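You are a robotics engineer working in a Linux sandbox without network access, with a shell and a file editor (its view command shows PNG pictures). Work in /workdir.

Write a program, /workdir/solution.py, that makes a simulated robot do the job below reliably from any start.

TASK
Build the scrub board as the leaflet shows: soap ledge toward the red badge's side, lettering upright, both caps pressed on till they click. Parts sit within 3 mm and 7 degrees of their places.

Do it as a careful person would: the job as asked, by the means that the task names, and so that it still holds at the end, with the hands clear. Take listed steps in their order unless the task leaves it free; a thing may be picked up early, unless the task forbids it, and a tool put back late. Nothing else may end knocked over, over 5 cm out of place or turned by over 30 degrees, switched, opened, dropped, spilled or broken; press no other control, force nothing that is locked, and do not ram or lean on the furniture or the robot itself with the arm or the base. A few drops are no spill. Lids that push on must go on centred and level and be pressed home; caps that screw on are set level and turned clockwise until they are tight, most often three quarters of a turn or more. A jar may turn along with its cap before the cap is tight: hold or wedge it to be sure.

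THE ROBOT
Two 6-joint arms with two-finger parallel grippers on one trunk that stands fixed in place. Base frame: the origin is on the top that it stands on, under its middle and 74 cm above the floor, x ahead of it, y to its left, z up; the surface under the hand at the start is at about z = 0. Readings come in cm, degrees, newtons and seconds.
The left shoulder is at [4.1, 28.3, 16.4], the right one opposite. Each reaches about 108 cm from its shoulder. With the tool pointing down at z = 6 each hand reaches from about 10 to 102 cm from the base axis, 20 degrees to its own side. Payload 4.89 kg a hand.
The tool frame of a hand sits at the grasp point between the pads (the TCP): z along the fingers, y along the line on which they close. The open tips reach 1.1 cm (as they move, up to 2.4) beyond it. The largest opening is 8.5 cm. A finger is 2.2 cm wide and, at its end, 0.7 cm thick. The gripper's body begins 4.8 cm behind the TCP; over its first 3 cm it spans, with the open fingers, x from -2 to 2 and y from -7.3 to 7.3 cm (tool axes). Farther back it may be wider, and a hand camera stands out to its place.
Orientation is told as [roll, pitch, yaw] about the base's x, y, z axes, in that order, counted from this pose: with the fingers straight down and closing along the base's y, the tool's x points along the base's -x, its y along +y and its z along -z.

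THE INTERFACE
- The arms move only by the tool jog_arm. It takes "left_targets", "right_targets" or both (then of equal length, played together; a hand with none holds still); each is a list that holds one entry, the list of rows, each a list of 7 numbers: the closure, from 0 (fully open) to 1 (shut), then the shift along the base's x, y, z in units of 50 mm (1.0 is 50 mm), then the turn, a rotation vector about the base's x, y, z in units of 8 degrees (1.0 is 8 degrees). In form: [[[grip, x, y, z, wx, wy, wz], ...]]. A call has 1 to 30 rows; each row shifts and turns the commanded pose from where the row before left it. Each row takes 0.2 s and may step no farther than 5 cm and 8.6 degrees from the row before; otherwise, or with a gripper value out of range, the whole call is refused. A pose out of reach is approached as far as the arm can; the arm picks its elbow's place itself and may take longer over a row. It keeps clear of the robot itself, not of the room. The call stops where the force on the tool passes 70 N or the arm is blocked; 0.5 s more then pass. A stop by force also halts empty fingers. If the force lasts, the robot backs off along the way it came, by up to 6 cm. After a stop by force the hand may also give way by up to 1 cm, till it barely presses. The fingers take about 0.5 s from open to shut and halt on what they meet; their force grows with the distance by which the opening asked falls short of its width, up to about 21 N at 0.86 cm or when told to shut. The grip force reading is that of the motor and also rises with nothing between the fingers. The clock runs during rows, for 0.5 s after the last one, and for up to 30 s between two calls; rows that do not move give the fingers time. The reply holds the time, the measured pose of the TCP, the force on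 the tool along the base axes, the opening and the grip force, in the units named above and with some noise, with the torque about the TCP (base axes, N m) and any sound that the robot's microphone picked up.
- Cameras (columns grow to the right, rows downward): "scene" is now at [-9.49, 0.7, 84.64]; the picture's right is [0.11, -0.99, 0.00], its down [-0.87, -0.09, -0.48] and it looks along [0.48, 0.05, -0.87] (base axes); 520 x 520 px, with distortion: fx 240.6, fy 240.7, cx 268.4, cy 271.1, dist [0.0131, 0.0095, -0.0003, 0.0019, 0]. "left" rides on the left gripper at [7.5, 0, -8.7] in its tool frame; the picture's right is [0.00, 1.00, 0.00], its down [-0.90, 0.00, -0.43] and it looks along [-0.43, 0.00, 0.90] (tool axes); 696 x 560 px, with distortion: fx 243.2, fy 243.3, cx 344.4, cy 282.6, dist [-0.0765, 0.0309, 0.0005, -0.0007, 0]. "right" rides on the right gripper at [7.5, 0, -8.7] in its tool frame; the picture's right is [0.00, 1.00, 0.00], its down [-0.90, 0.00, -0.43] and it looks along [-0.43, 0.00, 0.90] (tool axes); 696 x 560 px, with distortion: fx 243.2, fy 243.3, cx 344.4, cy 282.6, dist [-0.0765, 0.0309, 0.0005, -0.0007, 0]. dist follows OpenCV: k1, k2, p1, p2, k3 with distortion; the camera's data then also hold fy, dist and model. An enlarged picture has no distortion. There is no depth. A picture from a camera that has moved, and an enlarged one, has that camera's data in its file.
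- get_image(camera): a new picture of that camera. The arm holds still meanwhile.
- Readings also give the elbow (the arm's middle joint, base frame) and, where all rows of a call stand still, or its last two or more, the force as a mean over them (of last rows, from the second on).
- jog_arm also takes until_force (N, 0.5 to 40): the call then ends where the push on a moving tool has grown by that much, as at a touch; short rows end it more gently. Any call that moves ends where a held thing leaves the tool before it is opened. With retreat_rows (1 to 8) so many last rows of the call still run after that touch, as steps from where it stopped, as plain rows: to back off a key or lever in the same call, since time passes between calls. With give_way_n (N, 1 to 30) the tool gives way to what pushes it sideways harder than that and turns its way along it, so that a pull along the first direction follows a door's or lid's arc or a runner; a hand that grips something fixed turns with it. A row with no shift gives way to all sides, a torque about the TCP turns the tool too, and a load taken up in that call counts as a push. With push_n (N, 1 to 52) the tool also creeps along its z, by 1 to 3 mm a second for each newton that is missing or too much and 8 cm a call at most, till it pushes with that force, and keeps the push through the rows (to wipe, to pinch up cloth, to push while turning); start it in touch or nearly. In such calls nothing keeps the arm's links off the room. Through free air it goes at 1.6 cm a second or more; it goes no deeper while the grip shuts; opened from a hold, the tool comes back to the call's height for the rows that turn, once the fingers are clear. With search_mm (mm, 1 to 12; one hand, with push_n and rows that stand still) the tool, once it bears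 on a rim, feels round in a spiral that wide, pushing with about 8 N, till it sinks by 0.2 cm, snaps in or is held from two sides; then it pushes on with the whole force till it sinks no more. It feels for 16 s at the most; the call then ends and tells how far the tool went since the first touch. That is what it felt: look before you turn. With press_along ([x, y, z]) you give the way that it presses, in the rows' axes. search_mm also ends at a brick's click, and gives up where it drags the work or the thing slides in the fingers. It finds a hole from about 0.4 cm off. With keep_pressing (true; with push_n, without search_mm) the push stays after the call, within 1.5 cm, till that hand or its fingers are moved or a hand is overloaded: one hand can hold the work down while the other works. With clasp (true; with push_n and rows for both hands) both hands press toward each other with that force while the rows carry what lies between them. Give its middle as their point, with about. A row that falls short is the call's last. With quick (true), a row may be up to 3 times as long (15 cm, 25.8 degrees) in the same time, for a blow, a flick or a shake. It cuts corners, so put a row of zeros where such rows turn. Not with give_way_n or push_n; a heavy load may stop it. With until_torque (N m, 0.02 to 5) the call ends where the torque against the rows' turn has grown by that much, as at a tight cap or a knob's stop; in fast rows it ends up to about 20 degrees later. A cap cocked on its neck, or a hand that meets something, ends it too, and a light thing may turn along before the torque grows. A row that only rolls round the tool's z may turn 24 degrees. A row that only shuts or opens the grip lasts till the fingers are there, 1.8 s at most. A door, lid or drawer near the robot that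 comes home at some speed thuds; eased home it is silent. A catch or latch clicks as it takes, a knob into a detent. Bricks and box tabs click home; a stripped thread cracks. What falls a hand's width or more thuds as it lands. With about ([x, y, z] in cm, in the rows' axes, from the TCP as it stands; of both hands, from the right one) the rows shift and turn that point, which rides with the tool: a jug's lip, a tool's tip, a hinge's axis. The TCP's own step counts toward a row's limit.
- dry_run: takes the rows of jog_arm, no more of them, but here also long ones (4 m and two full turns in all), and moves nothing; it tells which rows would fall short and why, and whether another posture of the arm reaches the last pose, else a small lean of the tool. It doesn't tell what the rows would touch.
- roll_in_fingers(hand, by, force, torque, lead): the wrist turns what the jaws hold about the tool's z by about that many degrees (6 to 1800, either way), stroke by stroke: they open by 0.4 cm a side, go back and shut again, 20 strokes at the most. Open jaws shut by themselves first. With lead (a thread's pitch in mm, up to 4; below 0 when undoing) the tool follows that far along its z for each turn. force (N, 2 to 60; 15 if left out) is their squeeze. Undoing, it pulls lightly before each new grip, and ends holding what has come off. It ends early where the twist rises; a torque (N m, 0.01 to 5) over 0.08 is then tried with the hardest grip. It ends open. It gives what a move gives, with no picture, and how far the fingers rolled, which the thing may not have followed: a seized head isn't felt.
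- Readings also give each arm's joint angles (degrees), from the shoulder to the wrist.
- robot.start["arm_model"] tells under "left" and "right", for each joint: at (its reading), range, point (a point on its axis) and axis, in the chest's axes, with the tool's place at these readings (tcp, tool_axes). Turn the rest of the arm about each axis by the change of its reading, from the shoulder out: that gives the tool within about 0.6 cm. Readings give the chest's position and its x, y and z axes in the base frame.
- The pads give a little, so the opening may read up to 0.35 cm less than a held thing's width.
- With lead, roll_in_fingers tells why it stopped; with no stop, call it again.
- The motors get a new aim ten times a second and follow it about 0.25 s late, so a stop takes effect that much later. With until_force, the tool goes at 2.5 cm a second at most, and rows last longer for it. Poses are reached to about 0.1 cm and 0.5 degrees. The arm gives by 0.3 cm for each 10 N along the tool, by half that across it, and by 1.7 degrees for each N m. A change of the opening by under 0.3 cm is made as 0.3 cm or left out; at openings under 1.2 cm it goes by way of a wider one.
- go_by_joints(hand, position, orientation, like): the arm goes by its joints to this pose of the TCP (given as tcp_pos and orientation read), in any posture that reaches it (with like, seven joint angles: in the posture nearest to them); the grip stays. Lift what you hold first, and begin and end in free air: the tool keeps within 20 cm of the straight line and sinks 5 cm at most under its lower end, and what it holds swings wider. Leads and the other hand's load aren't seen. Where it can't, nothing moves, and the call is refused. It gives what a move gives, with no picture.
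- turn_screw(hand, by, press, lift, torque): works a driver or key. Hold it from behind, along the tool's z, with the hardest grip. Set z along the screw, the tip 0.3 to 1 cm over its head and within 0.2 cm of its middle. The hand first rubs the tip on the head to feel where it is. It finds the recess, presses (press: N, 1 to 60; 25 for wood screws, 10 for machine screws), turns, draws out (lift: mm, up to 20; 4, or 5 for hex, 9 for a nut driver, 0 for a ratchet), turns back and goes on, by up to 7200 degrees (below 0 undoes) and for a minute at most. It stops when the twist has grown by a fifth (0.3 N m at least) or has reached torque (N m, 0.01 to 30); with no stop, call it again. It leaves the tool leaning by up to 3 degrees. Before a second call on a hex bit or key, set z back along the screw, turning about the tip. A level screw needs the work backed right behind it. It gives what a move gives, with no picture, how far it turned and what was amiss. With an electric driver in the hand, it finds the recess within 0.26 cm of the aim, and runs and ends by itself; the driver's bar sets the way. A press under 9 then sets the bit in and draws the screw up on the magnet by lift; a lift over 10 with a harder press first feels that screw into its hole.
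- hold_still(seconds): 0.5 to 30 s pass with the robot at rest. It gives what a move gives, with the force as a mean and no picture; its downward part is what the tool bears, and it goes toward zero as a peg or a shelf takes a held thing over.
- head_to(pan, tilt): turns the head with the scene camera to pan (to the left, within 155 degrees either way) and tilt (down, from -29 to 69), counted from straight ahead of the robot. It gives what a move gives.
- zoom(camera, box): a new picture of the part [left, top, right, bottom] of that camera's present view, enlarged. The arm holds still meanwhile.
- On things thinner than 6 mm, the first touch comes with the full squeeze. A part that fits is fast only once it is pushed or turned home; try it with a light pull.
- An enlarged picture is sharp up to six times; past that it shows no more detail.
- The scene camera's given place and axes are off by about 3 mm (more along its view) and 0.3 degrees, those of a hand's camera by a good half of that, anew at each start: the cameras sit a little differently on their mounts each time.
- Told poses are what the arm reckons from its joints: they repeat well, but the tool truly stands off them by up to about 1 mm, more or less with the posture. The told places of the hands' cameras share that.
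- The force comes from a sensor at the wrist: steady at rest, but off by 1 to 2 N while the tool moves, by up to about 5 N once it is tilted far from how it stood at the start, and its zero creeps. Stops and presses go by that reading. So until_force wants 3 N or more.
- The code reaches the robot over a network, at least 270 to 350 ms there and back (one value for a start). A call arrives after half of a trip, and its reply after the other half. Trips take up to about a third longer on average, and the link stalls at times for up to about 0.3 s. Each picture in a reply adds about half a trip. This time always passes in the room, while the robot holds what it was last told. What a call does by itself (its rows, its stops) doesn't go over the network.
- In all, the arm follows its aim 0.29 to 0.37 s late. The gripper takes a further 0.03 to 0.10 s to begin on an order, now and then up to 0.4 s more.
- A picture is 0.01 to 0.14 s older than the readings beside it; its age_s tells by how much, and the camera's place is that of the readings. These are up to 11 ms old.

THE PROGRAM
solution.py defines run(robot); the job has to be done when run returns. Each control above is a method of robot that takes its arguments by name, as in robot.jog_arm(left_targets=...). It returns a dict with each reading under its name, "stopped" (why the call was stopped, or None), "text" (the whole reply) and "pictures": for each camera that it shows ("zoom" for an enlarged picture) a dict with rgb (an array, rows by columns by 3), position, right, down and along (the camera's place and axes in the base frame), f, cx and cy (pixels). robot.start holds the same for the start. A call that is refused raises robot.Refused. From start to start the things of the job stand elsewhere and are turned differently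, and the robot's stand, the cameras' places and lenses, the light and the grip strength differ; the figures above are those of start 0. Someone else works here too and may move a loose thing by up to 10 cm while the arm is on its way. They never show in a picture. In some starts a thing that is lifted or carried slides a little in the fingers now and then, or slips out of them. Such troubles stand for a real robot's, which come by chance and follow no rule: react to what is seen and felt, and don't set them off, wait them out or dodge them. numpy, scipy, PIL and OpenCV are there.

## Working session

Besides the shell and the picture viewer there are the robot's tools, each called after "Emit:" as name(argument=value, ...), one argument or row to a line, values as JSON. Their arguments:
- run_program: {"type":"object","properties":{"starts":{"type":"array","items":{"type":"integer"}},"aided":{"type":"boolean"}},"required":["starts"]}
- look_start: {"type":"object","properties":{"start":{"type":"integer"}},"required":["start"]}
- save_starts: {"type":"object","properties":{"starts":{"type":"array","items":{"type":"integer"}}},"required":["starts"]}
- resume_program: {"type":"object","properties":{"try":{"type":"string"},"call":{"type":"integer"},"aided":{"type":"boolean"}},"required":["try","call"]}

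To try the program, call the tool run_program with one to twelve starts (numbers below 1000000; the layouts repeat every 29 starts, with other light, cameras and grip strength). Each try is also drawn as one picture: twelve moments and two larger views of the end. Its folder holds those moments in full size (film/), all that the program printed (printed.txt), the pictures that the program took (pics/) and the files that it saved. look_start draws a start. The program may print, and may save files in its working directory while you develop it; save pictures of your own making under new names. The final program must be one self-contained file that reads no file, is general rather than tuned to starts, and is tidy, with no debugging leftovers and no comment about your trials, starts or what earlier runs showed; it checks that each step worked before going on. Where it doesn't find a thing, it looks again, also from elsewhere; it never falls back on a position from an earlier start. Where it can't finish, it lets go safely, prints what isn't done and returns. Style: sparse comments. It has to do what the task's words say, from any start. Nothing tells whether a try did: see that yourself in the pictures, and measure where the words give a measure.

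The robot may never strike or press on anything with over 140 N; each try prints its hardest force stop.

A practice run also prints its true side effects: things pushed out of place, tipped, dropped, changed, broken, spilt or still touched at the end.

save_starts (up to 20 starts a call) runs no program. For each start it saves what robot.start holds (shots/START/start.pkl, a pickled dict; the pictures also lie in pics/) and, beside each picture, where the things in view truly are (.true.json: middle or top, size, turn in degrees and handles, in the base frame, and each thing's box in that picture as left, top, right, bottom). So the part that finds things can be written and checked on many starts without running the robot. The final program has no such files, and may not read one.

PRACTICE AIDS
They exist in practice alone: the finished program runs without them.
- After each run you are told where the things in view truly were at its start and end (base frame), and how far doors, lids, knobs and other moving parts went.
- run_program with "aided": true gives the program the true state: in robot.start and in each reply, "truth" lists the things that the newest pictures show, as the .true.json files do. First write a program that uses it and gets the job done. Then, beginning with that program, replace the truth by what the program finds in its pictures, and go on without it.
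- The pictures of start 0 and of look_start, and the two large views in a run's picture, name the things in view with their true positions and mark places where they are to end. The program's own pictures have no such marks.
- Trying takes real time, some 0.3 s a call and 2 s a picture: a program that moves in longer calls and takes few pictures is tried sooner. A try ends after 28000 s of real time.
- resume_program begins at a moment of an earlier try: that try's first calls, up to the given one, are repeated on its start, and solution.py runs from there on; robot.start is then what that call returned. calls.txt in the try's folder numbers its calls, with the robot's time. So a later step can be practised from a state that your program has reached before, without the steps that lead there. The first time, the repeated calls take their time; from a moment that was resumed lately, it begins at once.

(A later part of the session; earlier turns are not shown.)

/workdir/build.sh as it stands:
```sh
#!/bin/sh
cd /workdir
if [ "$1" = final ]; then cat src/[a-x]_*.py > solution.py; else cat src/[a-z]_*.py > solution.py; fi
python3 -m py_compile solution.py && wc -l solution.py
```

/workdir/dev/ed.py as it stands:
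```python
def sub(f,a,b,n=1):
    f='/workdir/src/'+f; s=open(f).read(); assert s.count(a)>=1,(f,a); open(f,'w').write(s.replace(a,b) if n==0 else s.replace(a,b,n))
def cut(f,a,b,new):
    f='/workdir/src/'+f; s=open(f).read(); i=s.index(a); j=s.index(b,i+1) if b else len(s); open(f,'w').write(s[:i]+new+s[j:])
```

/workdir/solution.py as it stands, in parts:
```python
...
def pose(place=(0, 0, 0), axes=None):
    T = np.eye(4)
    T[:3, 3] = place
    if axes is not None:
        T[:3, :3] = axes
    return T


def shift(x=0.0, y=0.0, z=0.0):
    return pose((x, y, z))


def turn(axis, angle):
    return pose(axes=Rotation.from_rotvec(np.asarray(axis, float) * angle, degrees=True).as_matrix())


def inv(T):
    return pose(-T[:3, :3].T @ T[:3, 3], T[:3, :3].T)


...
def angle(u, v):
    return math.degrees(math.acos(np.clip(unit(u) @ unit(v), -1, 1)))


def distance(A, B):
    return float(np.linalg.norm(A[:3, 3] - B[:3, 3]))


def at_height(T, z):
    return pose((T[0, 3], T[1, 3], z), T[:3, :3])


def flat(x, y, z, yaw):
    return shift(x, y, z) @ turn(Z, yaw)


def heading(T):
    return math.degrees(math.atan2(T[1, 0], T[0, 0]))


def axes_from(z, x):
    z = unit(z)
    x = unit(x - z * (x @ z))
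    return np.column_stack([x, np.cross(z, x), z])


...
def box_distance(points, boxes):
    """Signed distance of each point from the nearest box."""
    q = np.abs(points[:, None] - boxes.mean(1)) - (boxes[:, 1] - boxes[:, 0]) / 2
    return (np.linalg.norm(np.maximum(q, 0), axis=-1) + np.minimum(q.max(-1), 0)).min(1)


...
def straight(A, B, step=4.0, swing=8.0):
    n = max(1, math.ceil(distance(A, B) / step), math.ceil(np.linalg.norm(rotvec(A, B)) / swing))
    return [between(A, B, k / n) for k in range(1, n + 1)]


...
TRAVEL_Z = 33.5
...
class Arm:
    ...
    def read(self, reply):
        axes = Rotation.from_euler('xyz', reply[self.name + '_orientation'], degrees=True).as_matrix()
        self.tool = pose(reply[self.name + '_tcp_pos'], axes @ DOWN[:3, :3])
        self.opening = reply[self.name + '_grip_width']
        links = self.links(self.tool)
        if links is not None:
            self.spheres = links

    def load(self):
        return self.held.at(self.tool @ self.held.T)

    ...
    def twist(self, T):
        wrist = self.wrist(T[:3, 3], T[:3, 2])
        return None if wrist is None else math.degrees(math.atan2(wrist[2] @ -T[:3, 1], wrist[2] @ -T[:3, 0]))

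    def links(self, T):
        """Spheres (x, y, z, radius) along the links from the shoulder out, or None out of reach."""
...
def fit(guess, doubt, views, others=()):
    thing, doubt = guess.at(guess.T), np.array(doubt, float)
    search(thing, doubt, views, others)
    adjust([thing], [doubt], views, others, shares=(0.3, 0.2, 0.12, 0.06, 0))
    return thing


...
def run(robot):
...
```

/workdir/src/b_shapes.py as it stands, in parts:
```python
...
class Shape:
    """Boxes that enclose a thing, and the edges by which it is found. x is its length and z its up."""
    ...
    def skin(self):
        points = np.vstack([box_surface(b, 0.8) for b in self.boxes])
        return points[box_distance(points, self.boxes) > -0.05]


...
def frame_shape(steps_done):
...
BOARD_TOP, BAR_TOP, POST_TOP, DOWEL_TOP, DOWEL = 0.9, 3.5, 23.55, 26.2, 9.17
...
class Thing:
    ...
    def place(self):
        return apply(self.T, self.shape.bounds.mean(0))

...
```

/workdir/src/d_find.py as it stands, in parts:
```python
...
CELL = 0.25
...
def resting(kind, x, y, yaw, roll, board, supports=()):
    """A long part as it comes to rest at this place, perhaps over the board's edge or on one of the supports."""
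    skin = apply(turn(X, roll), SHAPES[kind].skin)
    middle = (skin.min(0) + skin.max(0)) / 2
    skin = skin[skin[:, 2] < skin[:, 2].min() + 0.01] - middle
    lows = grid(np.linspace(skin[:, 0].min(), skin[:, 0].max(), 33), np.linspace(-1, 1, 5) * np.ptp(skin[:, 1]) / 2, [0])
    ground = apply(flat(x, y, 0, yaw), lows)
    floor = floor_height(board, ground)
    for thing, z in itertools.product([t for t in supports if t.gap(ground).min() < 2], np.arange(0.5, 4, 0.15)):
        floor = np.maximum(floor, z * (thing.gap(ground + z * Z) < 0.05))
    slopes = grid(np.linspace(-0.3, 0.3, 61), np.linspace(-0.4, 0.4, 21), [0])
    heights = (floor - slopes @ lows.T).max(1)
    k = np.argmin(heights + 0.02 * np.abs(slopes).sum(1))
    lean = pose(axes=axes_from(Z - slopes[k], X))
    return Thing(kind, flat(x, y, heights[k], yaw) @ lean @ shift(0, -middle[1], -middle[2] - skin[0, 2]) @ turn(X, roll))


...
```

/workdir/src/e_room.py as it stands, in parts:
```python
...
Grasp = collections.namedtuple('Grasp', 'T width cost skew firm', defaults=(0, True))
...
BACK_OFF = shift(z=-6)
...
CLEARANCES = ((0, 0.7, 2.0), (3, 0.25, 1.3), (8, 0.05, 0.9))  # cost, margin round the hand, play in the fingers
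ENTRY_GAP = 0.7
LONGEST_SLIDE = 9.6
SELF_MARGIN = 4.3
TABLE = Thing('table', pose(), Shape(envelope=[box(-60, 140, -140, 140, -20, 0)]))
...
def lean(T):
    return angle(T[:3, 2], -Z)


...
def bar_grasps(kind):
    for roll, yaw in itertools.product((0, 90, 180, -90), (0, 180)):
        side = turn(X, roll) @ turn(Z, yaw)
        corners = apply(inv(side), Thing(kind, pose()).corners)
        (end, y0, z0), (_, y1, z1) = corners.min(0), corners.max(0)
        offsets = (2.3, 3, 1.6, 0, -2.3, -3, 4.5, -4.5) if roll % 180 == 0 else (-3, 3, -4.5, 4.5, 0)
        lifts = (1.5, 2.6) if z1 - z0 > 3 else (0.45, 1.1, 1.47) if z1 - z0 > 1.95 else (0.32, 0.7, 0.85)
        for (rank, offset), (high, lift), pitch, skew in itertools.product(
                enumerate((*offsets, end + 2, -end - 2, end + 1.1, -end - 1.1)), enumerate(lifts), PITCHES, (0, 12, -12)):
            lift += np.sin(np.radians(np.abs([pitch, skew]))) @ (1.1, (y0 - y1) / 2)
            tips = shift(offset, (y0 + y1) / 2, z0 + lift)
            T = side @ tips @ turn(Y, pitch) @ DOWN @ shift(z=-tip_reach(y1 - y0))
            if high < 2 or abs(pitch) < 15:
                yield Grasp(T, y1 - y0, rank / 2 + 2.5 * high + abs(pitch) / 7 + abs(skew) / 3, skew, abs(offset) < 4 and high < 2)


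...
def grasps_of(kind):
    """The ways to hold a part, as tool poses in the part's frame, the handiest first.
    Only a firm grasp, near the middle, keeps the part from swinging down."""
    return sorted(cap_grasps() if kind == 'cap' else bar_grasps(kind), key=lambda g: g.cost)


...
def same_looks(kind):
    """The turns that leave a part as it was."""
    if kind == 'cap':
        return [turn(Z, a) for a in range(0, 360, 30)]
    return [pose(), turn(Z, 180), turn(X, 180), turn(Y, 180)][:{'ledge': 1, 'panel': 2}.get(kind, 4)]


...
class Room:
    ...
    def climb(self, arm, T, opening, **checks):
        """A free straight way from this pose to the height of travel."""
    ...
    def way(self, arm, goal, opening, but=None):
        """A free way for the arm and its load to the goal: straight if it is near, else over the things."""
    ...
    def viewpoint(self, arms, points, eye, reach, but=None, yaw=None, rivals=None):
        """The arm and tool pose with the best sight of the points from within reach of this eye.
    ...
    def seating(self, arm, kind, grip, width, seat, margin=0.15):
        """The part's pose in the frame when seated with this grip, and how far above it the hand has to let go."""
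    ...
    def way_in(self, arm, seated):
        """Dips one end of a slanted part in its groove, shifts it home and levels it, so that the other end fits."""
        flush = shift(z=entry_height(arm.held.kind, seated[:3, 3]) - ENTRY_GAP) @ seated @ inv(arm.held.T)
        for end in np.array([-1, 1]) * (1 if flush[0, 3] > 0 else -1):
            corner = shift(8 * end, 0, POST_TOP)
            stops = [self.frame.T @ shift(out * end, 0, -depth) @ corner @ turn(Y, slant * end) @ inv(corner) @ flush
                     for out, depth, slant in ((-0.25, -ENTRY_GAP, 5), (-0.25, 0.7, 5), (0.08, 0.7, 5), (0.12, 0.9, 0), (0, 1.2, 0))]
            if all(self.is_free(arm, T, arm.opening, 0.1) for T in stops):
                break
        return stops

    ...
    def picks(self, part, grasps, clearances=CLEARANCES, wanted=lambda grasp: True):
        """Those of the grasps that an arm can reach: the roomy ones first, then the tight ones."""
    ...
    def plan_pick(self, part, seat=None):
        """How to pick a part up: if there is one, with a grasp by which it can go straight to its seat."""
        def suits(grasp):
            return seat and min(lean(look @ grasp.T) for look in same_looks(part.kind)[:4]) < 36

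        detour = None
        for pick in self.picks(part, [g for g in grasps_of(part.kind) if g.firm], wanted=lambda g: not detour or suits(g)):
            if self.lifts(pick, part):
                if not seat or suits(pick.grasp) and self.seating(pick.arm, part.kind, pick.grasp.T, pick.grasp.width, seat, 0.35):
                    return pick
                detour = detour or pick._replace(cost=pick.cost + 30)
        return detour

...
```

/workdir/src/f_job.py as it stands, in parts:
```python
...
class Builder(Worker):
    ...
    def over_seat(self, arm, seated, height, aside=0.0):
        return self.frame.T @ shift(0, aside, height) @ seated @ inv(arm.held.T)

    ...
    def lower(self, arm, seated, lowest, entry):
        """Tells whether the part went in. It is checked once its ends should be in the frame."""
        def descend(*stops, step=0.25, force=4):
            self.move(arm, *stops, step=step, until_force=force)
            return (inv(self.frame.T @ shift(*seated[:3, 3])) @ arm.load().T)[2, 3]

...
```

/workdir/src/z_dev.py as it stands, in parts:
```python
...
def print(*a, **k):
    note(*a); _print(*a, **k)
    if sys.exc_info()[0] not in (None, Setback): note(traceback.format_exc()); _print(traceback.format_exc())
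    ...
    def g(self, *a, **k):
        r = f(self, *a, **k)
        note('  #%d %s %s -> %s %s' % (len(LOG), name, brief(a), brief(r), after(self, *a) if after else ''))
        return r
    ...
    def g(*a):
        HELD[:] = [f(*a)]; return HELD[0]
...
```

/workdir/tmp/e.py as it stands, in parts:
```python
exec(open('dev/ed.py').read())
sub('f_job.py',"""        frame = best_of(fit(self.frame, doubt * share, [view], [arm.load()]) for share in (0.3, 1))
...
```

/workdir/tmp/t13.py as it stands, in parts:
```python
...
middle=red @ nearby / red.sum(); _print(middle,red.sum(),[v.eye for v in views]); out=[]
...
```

```bash
cd /workdir; cat dev/bench.py; cat dev/faces.py; cat dev/ends.py
```

```text
exec(open('/workdir/dev/r.py').read())
def dataset(d):
    s=int(d.split('start')[-1]); ex=[]
    if os.path.exists(d+'/survey.pkl'):
        B=Builder(type('R',(),dict(start=pickle.load(open(f'/workdir/shots/{s%29}/start.pkl','rb')))))
        V=[]
        for o in pickle.load(open(d+'/survey.pkl','rb')):
            a=B.arms[o['hand']=='right']; b=B.other(a); a.tool=o['tool']; b.tool=o['other']; b.spheres=b.links(b.tool); V.append(B.view(a,a.tool,o['pic'])); ex+=o['truth'] or []
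        for a in B.arms: a.grey=table_colour([v for v in V if v.arm is a])
    else:
        R,V=all_views(d,8); B=Builder(type('R',(),dict(start=pickle.load(open(f'/workdir/shots/{s%29}/start.pkl','rb'))))); 
    f=f'/workdir/tmp/truth{s%29}.json'
    return s,B,V,truth_of(s,ex+(json.load(open(f)) if os.path.exists(f) else []))
def one(d):
    s,B,V,tr=dataset(d); t0=time.time()
    B.board=find_board(V); B.frame=find_frame(frame_shape(0),V,B.board); B.leaflet=find_leaflet(V,B.board)
    if B.leaflet.score<0.5: B.leaflet=None
    sure,doubted=[],[]
    def fake(part):
        t=min((t for t in tr if t['kind']==part.kind),key=lambda t:np.linalg.norm(part.place-t['centre']),default=None)
        ok=t is not None and np.linalg.norm(part.place-t['centre'])<1.5
        doubted.append('%s%.2f%s'%(part.kind,part.score,'+' if ok else '-(%d,%d)'%tuple(part.place[:2])))
        B.loose=[o for o in B.loose if o is not part]+([part] if ok else [])
        if not ok: B.blanks.append(part)
        return (part if ok else None),[]
    B.inspect=fake
    B.blanks=[]; B.locate_parts(V)
    out=[]
    for t in tr:
        if t['kind'] in LIES or t['kind']=='cap':
            e=min([np.linalg.norm(p.place-t['centre']) for p in B.loose if p.kind==t['kind']],default=99)
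            if e>(0.9 if t['kind']=='cap' else 0.4): out.append('MISS %s(%d,%d) %.1f'%(t['kind'],*t['centre'][:2],e))
    for p in B.loose:
        if min([np.linalg.norm(p.place-t['centre']) for t in tr if t['kind']==p.kind],default=99)>1.5: out.append('EXTRA %s%.2f(%d,%d)'%(p.kind,p.score,*p.place[:2]))
    return '%d(%d) b%.2f f%.2f l%.2f n%d %s %s %ds'%(s,s%29,B.board.score,B.frame.score,B.leaflet.score if B.leaflet else 0,len(B.loose),' '.join(out),' '.join(doubted),time.time()-t0)
if __name__=='__main__':
    import multiprocessing as mp
    ds=[d for a in sys.argv[1:] for d in sorted(glob.glob('/workdir/runs/'+a))]
    with mp.Pool(2) as p:
        for r in p.imap(one,ds): _print(r)
# the built board's face, rectified from a try's late pictures
exec(open('/workdir/dev/v.py').read())
ims=[]
for d in sorted(sum((glob.glob('/workdir/runs/'+a+'_start*') for a in sys.argv[1:]),[])):
    s=int(d.split('start')[-1]); F=true_room(s).frame.T
    files=sorted(glob.glob(d+'/pics/*.png'),key=lambda f:int(os.path.basename(f).split('_')[0]))[-34:]
    best=[]
    for f in files:
        j=json.load(open(f[:-4]+'.json')); C=camera_pose(j); eye=apply(inv(F),C[:3,3]); side=np.sign(eye[1])
        G=grid(np.linspace(-11.5,11.5,400)*-side,[0.6*side],np.linspace(28,14,243)); p=apply(inv(C)@F,G)
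        uv=p[:,:2]/np.maximum(p[:,2:],0.1); k=j.get('dist',[0]*5); r=np.minimum((uv**2).sum(1),3.5)[:,None]
        px=uv*(1+r*(k[0]+r*k[1]))*j['f']+(j['cx'],j['cy'])
        im=cv2.remap(cv2.imread(f),px.reshape(400,243,2).transpose(1,0,2).astype('f'),None,cv2.INTER_LINEAR)
        face=im[100:142,100:300].astype(float); ray=eye-(0,0,21)
        best.append((((face.mean(2)>60).mean())**6*abs(ray[1])**4/np.linalg.norm(ray)**5*j['f']**0.3,im))
    im=max(best,key=lambda b:b[0])[1].copy(); cv2.putText(im,str(s),(5,20),0,0.7,(0,255,255),2); ims.append(im)
while len(ims)%4: ims.append(ims[0]*0)
cv2.imwrite('/workdir/tmp/a.png',np.vstack([np.hstack(ims[i:i+4]) for i in range(0,len(ims),4)]))
# montage of the last pictures that show the whole built board
exec(open('/workdir/dev/r.py').read())
ims=[]
for d in sorted(glob.glob('/workdir/runs/'+sys.argv[1]+'_start*')):
    a=cv2.imread(d+'/film.png'); a=a[600:]
    a=cv2.resize(a,None,fx=0.7,fy=0.7,interpolation=cv2.INTER_AREA); cv2.putText(a,d.split('start')[-1],(5,40),0,1,(0,255,255),2); ims.append(a)
while len(ims)%2: ims.append(ims[0]*0)
cv2.imwrite('/workdir/tmp/a.png',np.vstack([np.hstack(ims[i:i+2]) for i in range(0,len(ims),2)]))
```

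```bash
cd /workdir; cp solution.py tmp/before_wrap.py; awk 'length>120{print NR": "$0}' solution.py
```

```text
388:         return not near.any() or (box_distance(local[near], self.shape.boxes) >= np.broadcast_to(margin, near.shape)[near]).all()
644:         size, centre = np.maximum(np.rint(np.ptp(b, axis=0) / CELL), 1).astype(int), np.rint(b.mean(0) / CELL).astype(int)
660:         if all(box_distance(apply(inv(flat(a, b, 0, c)), [[x, y, 0]]), np.array(inside)) > 0.5 for _, a, b, c in places):
733:     lows = grid(np.linspace(skin[:, 0].min(), skin[:, 0].max(), 33), np.linspace(-1, 1, 5) * np.ptp(skin[:, 1]) / 2, [0])
742:     return Thing(kind, flat(x, y, heights[k], yaw) @ lean @ shift(0, -middle[1], -middle[2] - skin[0, 2]) @ turn(X, roll))
920:     seen = fit(Thing(kind, T, Shape(marks=[upper], filling=shape.solid)), (0.01, 0.05, 0.07, 1, 0.2, 0.2), [view], [frame])
980:                 enumerate((*offsets, end + 2, -end - 2, end + 1.1, -end - 1.1)), enumerate(lifts), PITCHES, (0, 12, -12)):
985:                 yield Grasp(T, y1 - y0, rank / 2 + 2.5 * high + abs(pitch) / 7 + abs(skew) / 3, skew, abs(offset) < 4 and high < 2)
1084:         up = self.climb(arm, start, opening, **checks) or straight(start, at_height(start, max(start[2, 3] * bool(arm.held), TRAVEL_Z)), 2.5)
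1094:             if None not in legs and all(self.is_free(arm, P, opening, load_margin=room, **checks) for leg in legs for P in leg):
1127:         return self.viewpoint([arm], points, eye, 12, self.frame, rivals=[r for r in rivals if holder.links(r[0]) is not None])[1]
1152:                      for out, depth, slant in ((-0.25, -ENTRY_GAP, 5), (-0.25, 0.7, 5), (0.08, 0.7, 5), (0.12, 0.9, 0), (0, 1.2, 0))]
1173:                 options.append((grasp.cost + abs(arm.twist(T)) / 200 + 0.6 * (arm.side * part.place[1] < 0), arm, grasp))
1188:         for pick in self.picks(part, [g for g in grasps_of(part.kind) if g.firm], wanted=lambda g: not detour or suits(g)):
1190:                 if not seat or suits(pick.grasp) and self.seating(pick.arm, part.kind, pick.grasp.T, pick.grasp.width, seat, 0.35):
1198:         moves = sorted(grid(range(-12, 13, 3), range(-12, 13, 3), (0, 25, -25, 50, -50)), key=lambda m: math.hypot(*m / (1, 1, 6)))
1227:         grasps = [g for g in grasps_of(held.kind) if not g.skew and abs(g.T[0, 2]) < 0.01 and abs(angle(g.T[:3, 2], grip[:3, 2]) - 90) < 25
1235:             if (all(self.is_free(giver, T, giver.opening + 1.6, 0.5, rival=(taken, grasp.width)) for T in (given, given @ BACK_OFF))
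1236:                     and all(self.is_free(taker, T, opening, 0.5, rival=(given, giver.opening)) for T in (taken, taken @ BACK_OFF))
1272:         """Whether the part would stand wholly on the flat of the board, or wholly on table that was seen to be empty."""
1448:         close = [self.look_from(frame.place + 8 * side * frame.T[:3, 1], frame, frame.corners, [arm], heading(frame.T) + yaw)
1581:         """Picks the part up, if need be after dragging it out. Gives the arm that holds it, or None if there is no way."""
1621:         on_its_side = arm.held.kind != 'cap' and all(lean(look @ inv(arm.held.T)) > 50 for look in same_looks(arm.held.kind))
1703:             return descend(self.over_seat(arm, seated, entry), self.over_seat(arm, seated, 0), step=0.2) < entry - ENTRY_GAP - 0.25
1704:         stops = [self.over_seat(arm, seated, h) for h in (entry, inside)] if kind == 'rail' else self.way_in(arm, seated)
1721:         arm, T = min(options, key=lambda o: distance(o[0].aim, o[1]) + abs(o[0].twist(o[1]) - o[0].twist(o[0].aim)) / 30)
1744:             frame = fit(Thing('frame', self.frame.T, frame_shape(self.done + 1)), (0.08, 0.1, 0.05, 0.2, 0.1, 0.4), [view])
```

```bash
cd /workdir; cp -r src tmp/src_before_wrap; cat > tmp/wrap.py <<'E'
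exec(open('dev/ed.py').read())
B,D,E_,F='src/b_shapes.py','src/d_find.py','src/e_room.py','src/f_job.py'
import io
def rep(f,a,b):
    s=open(f).read(); assert s.count(a)==1,(f,a,s.count(a)); open(f,'w').write(s.replace(a,b))
rep(B,"""        return not near.any() or (box_distance(local[near], self.shape.boxes) >= np.broadcast_to(margin, near.shape)[near]).all()""",
"""        return not near.any() or (box_distance(local[near], self.shape.boxes)
                                  >= np.broadcast_to(margin, near.shape)[near]).all()""")
rep(D,"""        size, centre = np.maximum(np.rint(np.ptp(b, axis=0) / CELL), 1).astype(int), np.rint(b.mean(0) / CELL).astype(int)
""","""        size = np.maximum(np.rint(np.ptp(b, axis=0) / CELL), 1).astype(int)
        centre = np.rint(b.mean(0) / CELL).astype(int)
""")
rep(D,"""np.array(inside)) > 0.5 for _, a, b, c in places):""","""np.array(inside)) > 0.5
               for _, a, b, c in places):""")
rep(D,"""skin[:, 0].max(), 33), np.linspace(-1, 1, 5)""","""skin[:, 0].max(), 33),
                np.linspace(-1, 1, 5)""")
rep(D,"""    return Thing(kind, flat(x, y, heights[k], yaw) @ lean @ shift(0, -middle[1], -middle[2] - skin[0, 2]) @ turn(X, roll))""",
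"""    bed = flat(x, y, heights[k], yaw) @ lean
    return Thing(kind, bed @ shift(0, -middle[1], -middle[2] - skin[0, 2]) @ turn(X, roll))""")
rep(D,"""    lean = pose(axes=axes_from(Z - slopes[k], X))
    bed = flat(x, y, heights[k], yaw) @ lean
""","""    bed = flat(x, y, heights[k], yaw) @ pose(axes=axes_from(Z - slopes[k], X))
""")
rep(D,"""    seen = fit(Thing(kind, T, Shape(marks=[upper], filling=shape.solid)), (0.01, 0.05, 0.07, 1, 0.2, 0.2), [view], [frame])""",
"""    guess = Thing(kind, T, Shape(marks=[upper], filling=shape.solid))
    seen = fit(guess, (0.01, 0.05, 0.07, 1, 0.2, 0.2), [view], [frame])""")
rep(E_,"""        offsets = (2.3, 3, 1.6, 0, -2.3, -3, 4.5, -4.5) if roll % 180 == 0 else (-3, 3, -4.5, 4.5, 0)
""","""        offsets = (2.3, 3, 1.6, 0, -2.3, -3, 4.5, -4.5) if roll % 180 == 0 else (-3, 3, -4.5, 4.5, 0)
        offsets += (end + 2, -end - 2, end + 1.1, -end - 1.1)
""")
rep(E_,"""enumerate((*offsets, end + 2, -end - 2, end + 1.1, -end - 1.1))""","""enumerate(offsets)""")
rep(E_,"""                yield Grasp(T, y1 - y0, rank / 2 + 2.5 * high + abs(pitch) / 7 + abs(skew) / 3, skew, abs(offset) < 4 and high < 2)""",
"""                cost = rank / 2 + 2.5 * high + abs(pitch) / 7 + abs(skew) / 3
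                yield Grasp(T, y1 - y0, cost, skew, abs(offset) < 4 and high < 2)""")
rep(E_,"""        up = self.climb(arm, start, opening, **checks) or straight(start, at_height(start, max(start[2, 3] * bool(arm.held), TRAVEL_Z)), 2.5)""",
"""        top = at_height(start, max(start[2, 3], TRAVEL_Z) if arm.held else TRAVEL_Z)
        up = self.climb(arm, start, opening, **checks) or straight(start, top, 2.5)""")
rep(E_,"""load_margin=room, **checks) for leg in legs for P in leg):""","""load_margin=room, **checks)
                                        for leg in legs for P in leg):""")
rep(E_,"""        return self.viewpoint([arm], points, eye, 12, self.frame, rivals=[r for r in rivals if holder.links(r[0]) is not None])[1]""",
"""        rivals = [r for r in rivals if holder.links(r[0]) is not None]
        return self.viewpoint([arm], points, eye, 12, self.frame, rivals=rivals)[1]""")
rep(E_,"""            corner = shift(8 * end, 0, POST_TOP)
""","""            corner = shift(8 * end, 0, POST_TOP)
""")
rep(E_,"""                     for out, depth, slant in ((-0.25, -ENTRY_GAP, 5), (-0.25, 0.7, 5), (0.08, 0.7, 5), (0.12, 0.9, 0), (0, 1.2, 0))]""",
"""                     for out, depth, slant in WAY_IN]""")
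rep(E_,"""ENTRY_GAP = 0.7
""","""ENTRY_GAP = 0.7
WAY_IN = ((-0.25, -ENTRY_GAP, 5), (-0.25, 0.7, 5), (0.08, 0.7, 5), (0.12, 0.9, 0), (0, 1.2, 0))  # out, depth, slant
""")
rep(E_,"""                options.append((grasp.cost + abs(arm.twist(T)) / 200 + 0.6 * (arm.side * part.place[1] < 0), arm, grasp))""",
"""                cost = grasp.cost + abs(arm.twist(T)) / 200 + 0.6 * (arm.side * part.place[1] < 0)
                options.append((cost, arm, grasp))""")
rep(E_,"""        detour = None
        for pick in self.picks(part, [g for g in grasps_of(part.kind) if g.firm], wanted=lambda g: not detour or suits(g)):""",
"""        firm, detour = [g for g in grasps_of(part.kind) if g.firm], None
        for pick in self.picks(part, firm, wanted=lambda g: not detour or suits(g)):""")
rep(E_,"""                if not seat or suits(pick.grasp) and self.seating(pick.arm, part.kind, pick.grasp.T, pick.grasp.width, seat, 0.35):""",
"""                grasp = pick.grasp
                if not seat or suits(grasp) and self.seating(pick.arm, part.kind, grasp.T, grasp.width, seat, 0.35):""")
rep(E_,"""(0, 25, -25, 50, -50)), key=lambda m""","""(0, 25, -25, 50, -50)),
                       key=lambda m""")
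rep(E_,"""abs(g.T[0, 2]) < 0.01 and abs(angle(g.T[:3, 2], grip[:3, 2]) - 90) < 25
                  and 5""","""abs(g.T[0, 2]) < 0.01
                  and abs(angle(g.T[:3, 2], grip[:3, 2]) - 90) < 25 and 5""")
rep(E_,"""rival=(taken, grasp.width)) for T in (given, given @ BACK_OFF))""","""rival=(taken, grasp.width))
                    for T in (given, given @ BACK_OFF))""")
rep(E_,"""rival=(given, giver.opening)) for T in (taken, taken @ BACK_OFF))""","""rival=(given, giver.opening))
                            for T in (taken, taken @ BACK_OFF))""")
rep(E_,"""Whether the part would stand wholly on the flat of the board, or wholly on table that was seen to be empty.""","""Whether the part would stand wholly on the flat of the board, or wholly on table seen to be empty.""")
rep(F,"""frame, frame.corners, [arm], heading(frame.T) + yaw)
""","""frame, frame.corners, [arm],
                                heading(frame.T) + yaw)
""")
rep(F,"""Picks the part up, if need be after dragging it out. Gives the arm that holds it, or None if there is no way.""","""Picks the part up, if need be after dragging it out. Gives the arm that holds it, or None.""")
rep(F,"""        on_its_side = arm.held.kind != 'cap' and all(lean(look @ inv(arm.held.T)) > 50 for look in same_looks(arm.held.kind))""",
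"""        kind, grip = arm.held.kind, inv(arm.held.T)
        on_its_side = kind != 'cap' and all(lean(look @ grip) > 50 for look in same_looks(kind))""")
rep(F,"""            return descend(self.over_seat(arm, seated, entry), self.over_seat(arm, seated, 0), step=0.2) < entry - ENTRY_GAP - 0.25
        stops = [self.over_seat(arm, seated, h) for h in (entry, inside)] if kind == 'rail' else self.way_in(arm, seated)
""","""            return descend(*plumb(entry, 0), step=0.2) < entry - ENTRY_GAP - 0.25
        stops = plumb(entry, inside) if kind == 'rail' else self.way_in(arm, seated)
""")
rep(F,"""        def descend(*stops, step=0.25, force=4):""","""        def plumb(*heights):
            return [self.over_seat(arm, seated, height) for height in heights]

        def descend(*stops, step=0.25, force=4):""")
rep(F,"""        arm, T = min(options, key=lambda o: distance(o[0].aim, o[1]) + abs(o[0].twist(o[1]) - o[0].twist(o[0].aim)) / 30)
""","""        efforts = [distance(arm.aim, T) + abs(arm.twist(T) - arm.twist(arm.aim)) / 30 for arm, T in options]
        arm, T = options[np.argmin(efforts)]
""")
rep(F,"""            frame = fit(Thing('frame', self.frame.T, frame_shape(self.done + 1)), (0.08, 0.1, 0.05, 0.2, 0.1, 0.4), [view])""",
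"""            filled = Thing('frame', self.frame.T, frame_shape(self.done + 1))
            frame = fit(filled, (0.08, 0.1, 0.05, 0.2, 0.1, 0.4), [view])""")
E
python3 tmp/wrap.py && ./build.sh final && awk 'length>120{print NR": "$0}' solution.py; diff tmp/before_wrap.py solution.py | grep -c '^>'; cat dev/r.py | head -80
```

```text
1842 solution.py
53
# replay of a recorded run: B=replay('runs/010_start17', upto=call)
exec(open('/workdir/dev/v.py').read())
exec(open('/workdir/src/z_dev.py').read())
KEEP=True
class EndOfTape(BaseException): pass
class Tape:
    class Refused(Exception): pass
    def __init__(s,d,upto):
        s.tape=pickle.load(open(d+'/log.pkl','rb')); s.upto=upto; s.i=0
        s.files=[f for f in sorted(glob.glob(d+'/pics/*.png')) if not os.path.basename(f).startswith('000')]
        s.files.sort(key=lambda f:int(os.path.basename(f).split('_')[0]))
        s.start=s.tape[0][2]; s.k=0
        for c,p in s.start['pictures'].items(): p['rgb']=cv2.imread(f'{d}/pics/000_{c}.png')[...,::-1].copy()
    def __getattr__(s,name):
        def f(**k):
            s.i+=1
            if s.i>=min(len(s.tape),s.upto+1): raise EndOfTape()
            n,a,r=s.tape[s.i]
            if n!=name: print('diverged at',s.i,n,name); raise EndOfTape()
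            for c,p in r['pictures'].items(): p['rgb']=cv2.imread(s.files[s.k])[...,::-1].copy(); s.k+=1
            return r
        return f
def rundir(d): return d if '/' in str(d) else sorted(glob.glob(f'/workdir/runs/*_start{d}'))[-1]
def replay(d,upto=10**9,quiet=True):
    import io,contextlib
    LOG.clear(); VIEWS.clear(); LINES.clear()
    B=Builder(Recorder(Tape(rundir(d),upto)))
    try:
        with contextlib.redirect_stdout(io.StringIO() if quiet else sys.stdout): B.build()
    except EndOfTape: pass
    return B
def all_views(d,most=10**9):
    """every picture of a run as a View, without running the logic"""
    t=Tape(rundir(d),10**9); R=Room(t.start); out=[]
    for i,(n,a,r) in enumerate(t.tape[1:],1):
        if len(out)>=most: break
        for arm in R.arms:
            if arm.name+'_tcp_pos' in r: arm.read(r)
        for c,p in r['pictures'].items():
            p['rgb']=cv2.imread(t.files[t.k])[...,::-1].copy(); t.k+=1
            
            if a['camera']=='scene': continue
            arm=R.arms[a['camera']=='right']; v=R.view(arm,arm.tool,p); v.call=i; v.n=len(out); out.append(v)
    for arm in R.arms: arm.grey=table_colour([v for v in out[:8] if v.arm is arm])
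    return R,out
def calibrated(s,most=10**9):
    import re
    R,V=all_views(s,most); L=open(rundir(s)+'/log.txt').read().split('\n')
    fx=re.findall(r'\[([-0-9. e]+)\]',[l for l in L if 'study_frame' in l][0].split(')')[-1])
    for a,f in zip(R.arms,fx): a.camera_fix=np.array(f.split(),float)
    for v in V: v.correct()
    R.board=fit(true_room(int(rundir(s).split('start')[-1])).board,(0.5,0.5,0.01,0.01,0.01,1),V[:8])
    return R,V
def P(text):
    import re
    p=np.array(re.split(r'[ |]+',text.strip()),float); return pose(p[:3],Rotation.from_euler('ZYX',p[3:],degrees=True).as_matrix())
```

```bash
cd /workdir; cat > tmp/same.py <<'E'
import sys,glob,os,pickle,cv2,numpy as np,importlib.util,io,contextlib
src,d,out=sys.argv[1:4]
spec=importlib.util.spec_from_file_location('m',src); m=importlib.util.module_from_spec(spec); spec.loader.exec_module(m)
class End(BaseException): pass
class Tape:
    class Refused(Exception): pass
    def __init__(s,d):
        s.tape=pickle.load(open(d+'/log.pkl','rb')); s.i=0; s.calls=[]
        s.files=sorted([f for f in glob.glob(d+'/pics/*.png') if not os.path.basename(f).startswith('000')],key=lambda f:int(os.path.basename(f).split('_')[0]))
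        s.start=s.tape[0][2]; s.k=0
        for c,p in s.start['pictures'].items(): p['rgb']=cv2.imread(f'{d}/pics/000_{c}.png')[...,::-1].copy()
    def __getattr__(s,name):
        def f(**k):
            s.i+=1; s.calls.append((name,k))
            if s.i>=len(s.tape) or s.tape[s.i][0]!=name: raise End()
            r=dict(s.tape[s.i][2]); r['pictures']={c:dict(p) for c,p in r['pictures'].items()}
            for c,p in r['pictures'].items(): p['rgb']=cv2.imread(s.files[s.k])[...,::-1].copy(); s.k+=1
            return r
        return f
t=Tape(d)
try: m.run(t)
except End: pass
print(src,len(t.calls),'of',len(t.tape)-1); pickle.dump(t.calls,open(out,'wb'))
E
ls -d runs/023*; (python3 tmp/same.py tmp/before_wrap.py runs/023_start521 tmp/c1.pkl &  python3 tmp/same.py solution.py runs/023_start521 tmp/c2.pkl; wait); cmp tmp/c1.pkl tmp/c2.pkl && echo same
```

```text
runs/023_start449
runs/023_start457
runs/023_start493
runs/023_start494
runs/023_start495
runs/023_start496
runs/023_start499
runs/023_start502
runs/023_start506
runs/023_start510
runs/023_start513
runs/023_start521
Step 9: the left arm was stopped: None.
tmp/before_wrap.py 251 of 382
Step 9: the left arm was stopped: None.
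solution.py 251 of 382
same
```

```bash
cd /workdir; ./build.sh; python3 -c "print([(s,s%29) for s in range(1000,1012)])"
```

```text
1930 solution.py
[(1000, 14), (1001, 15), (1002, 16), (1003, 17), (1004, 18), (1005, 19), (1006, 20), (1007, 21), (1008, 22), (1009, 23), (1010, 24), (1011, 25)]
```

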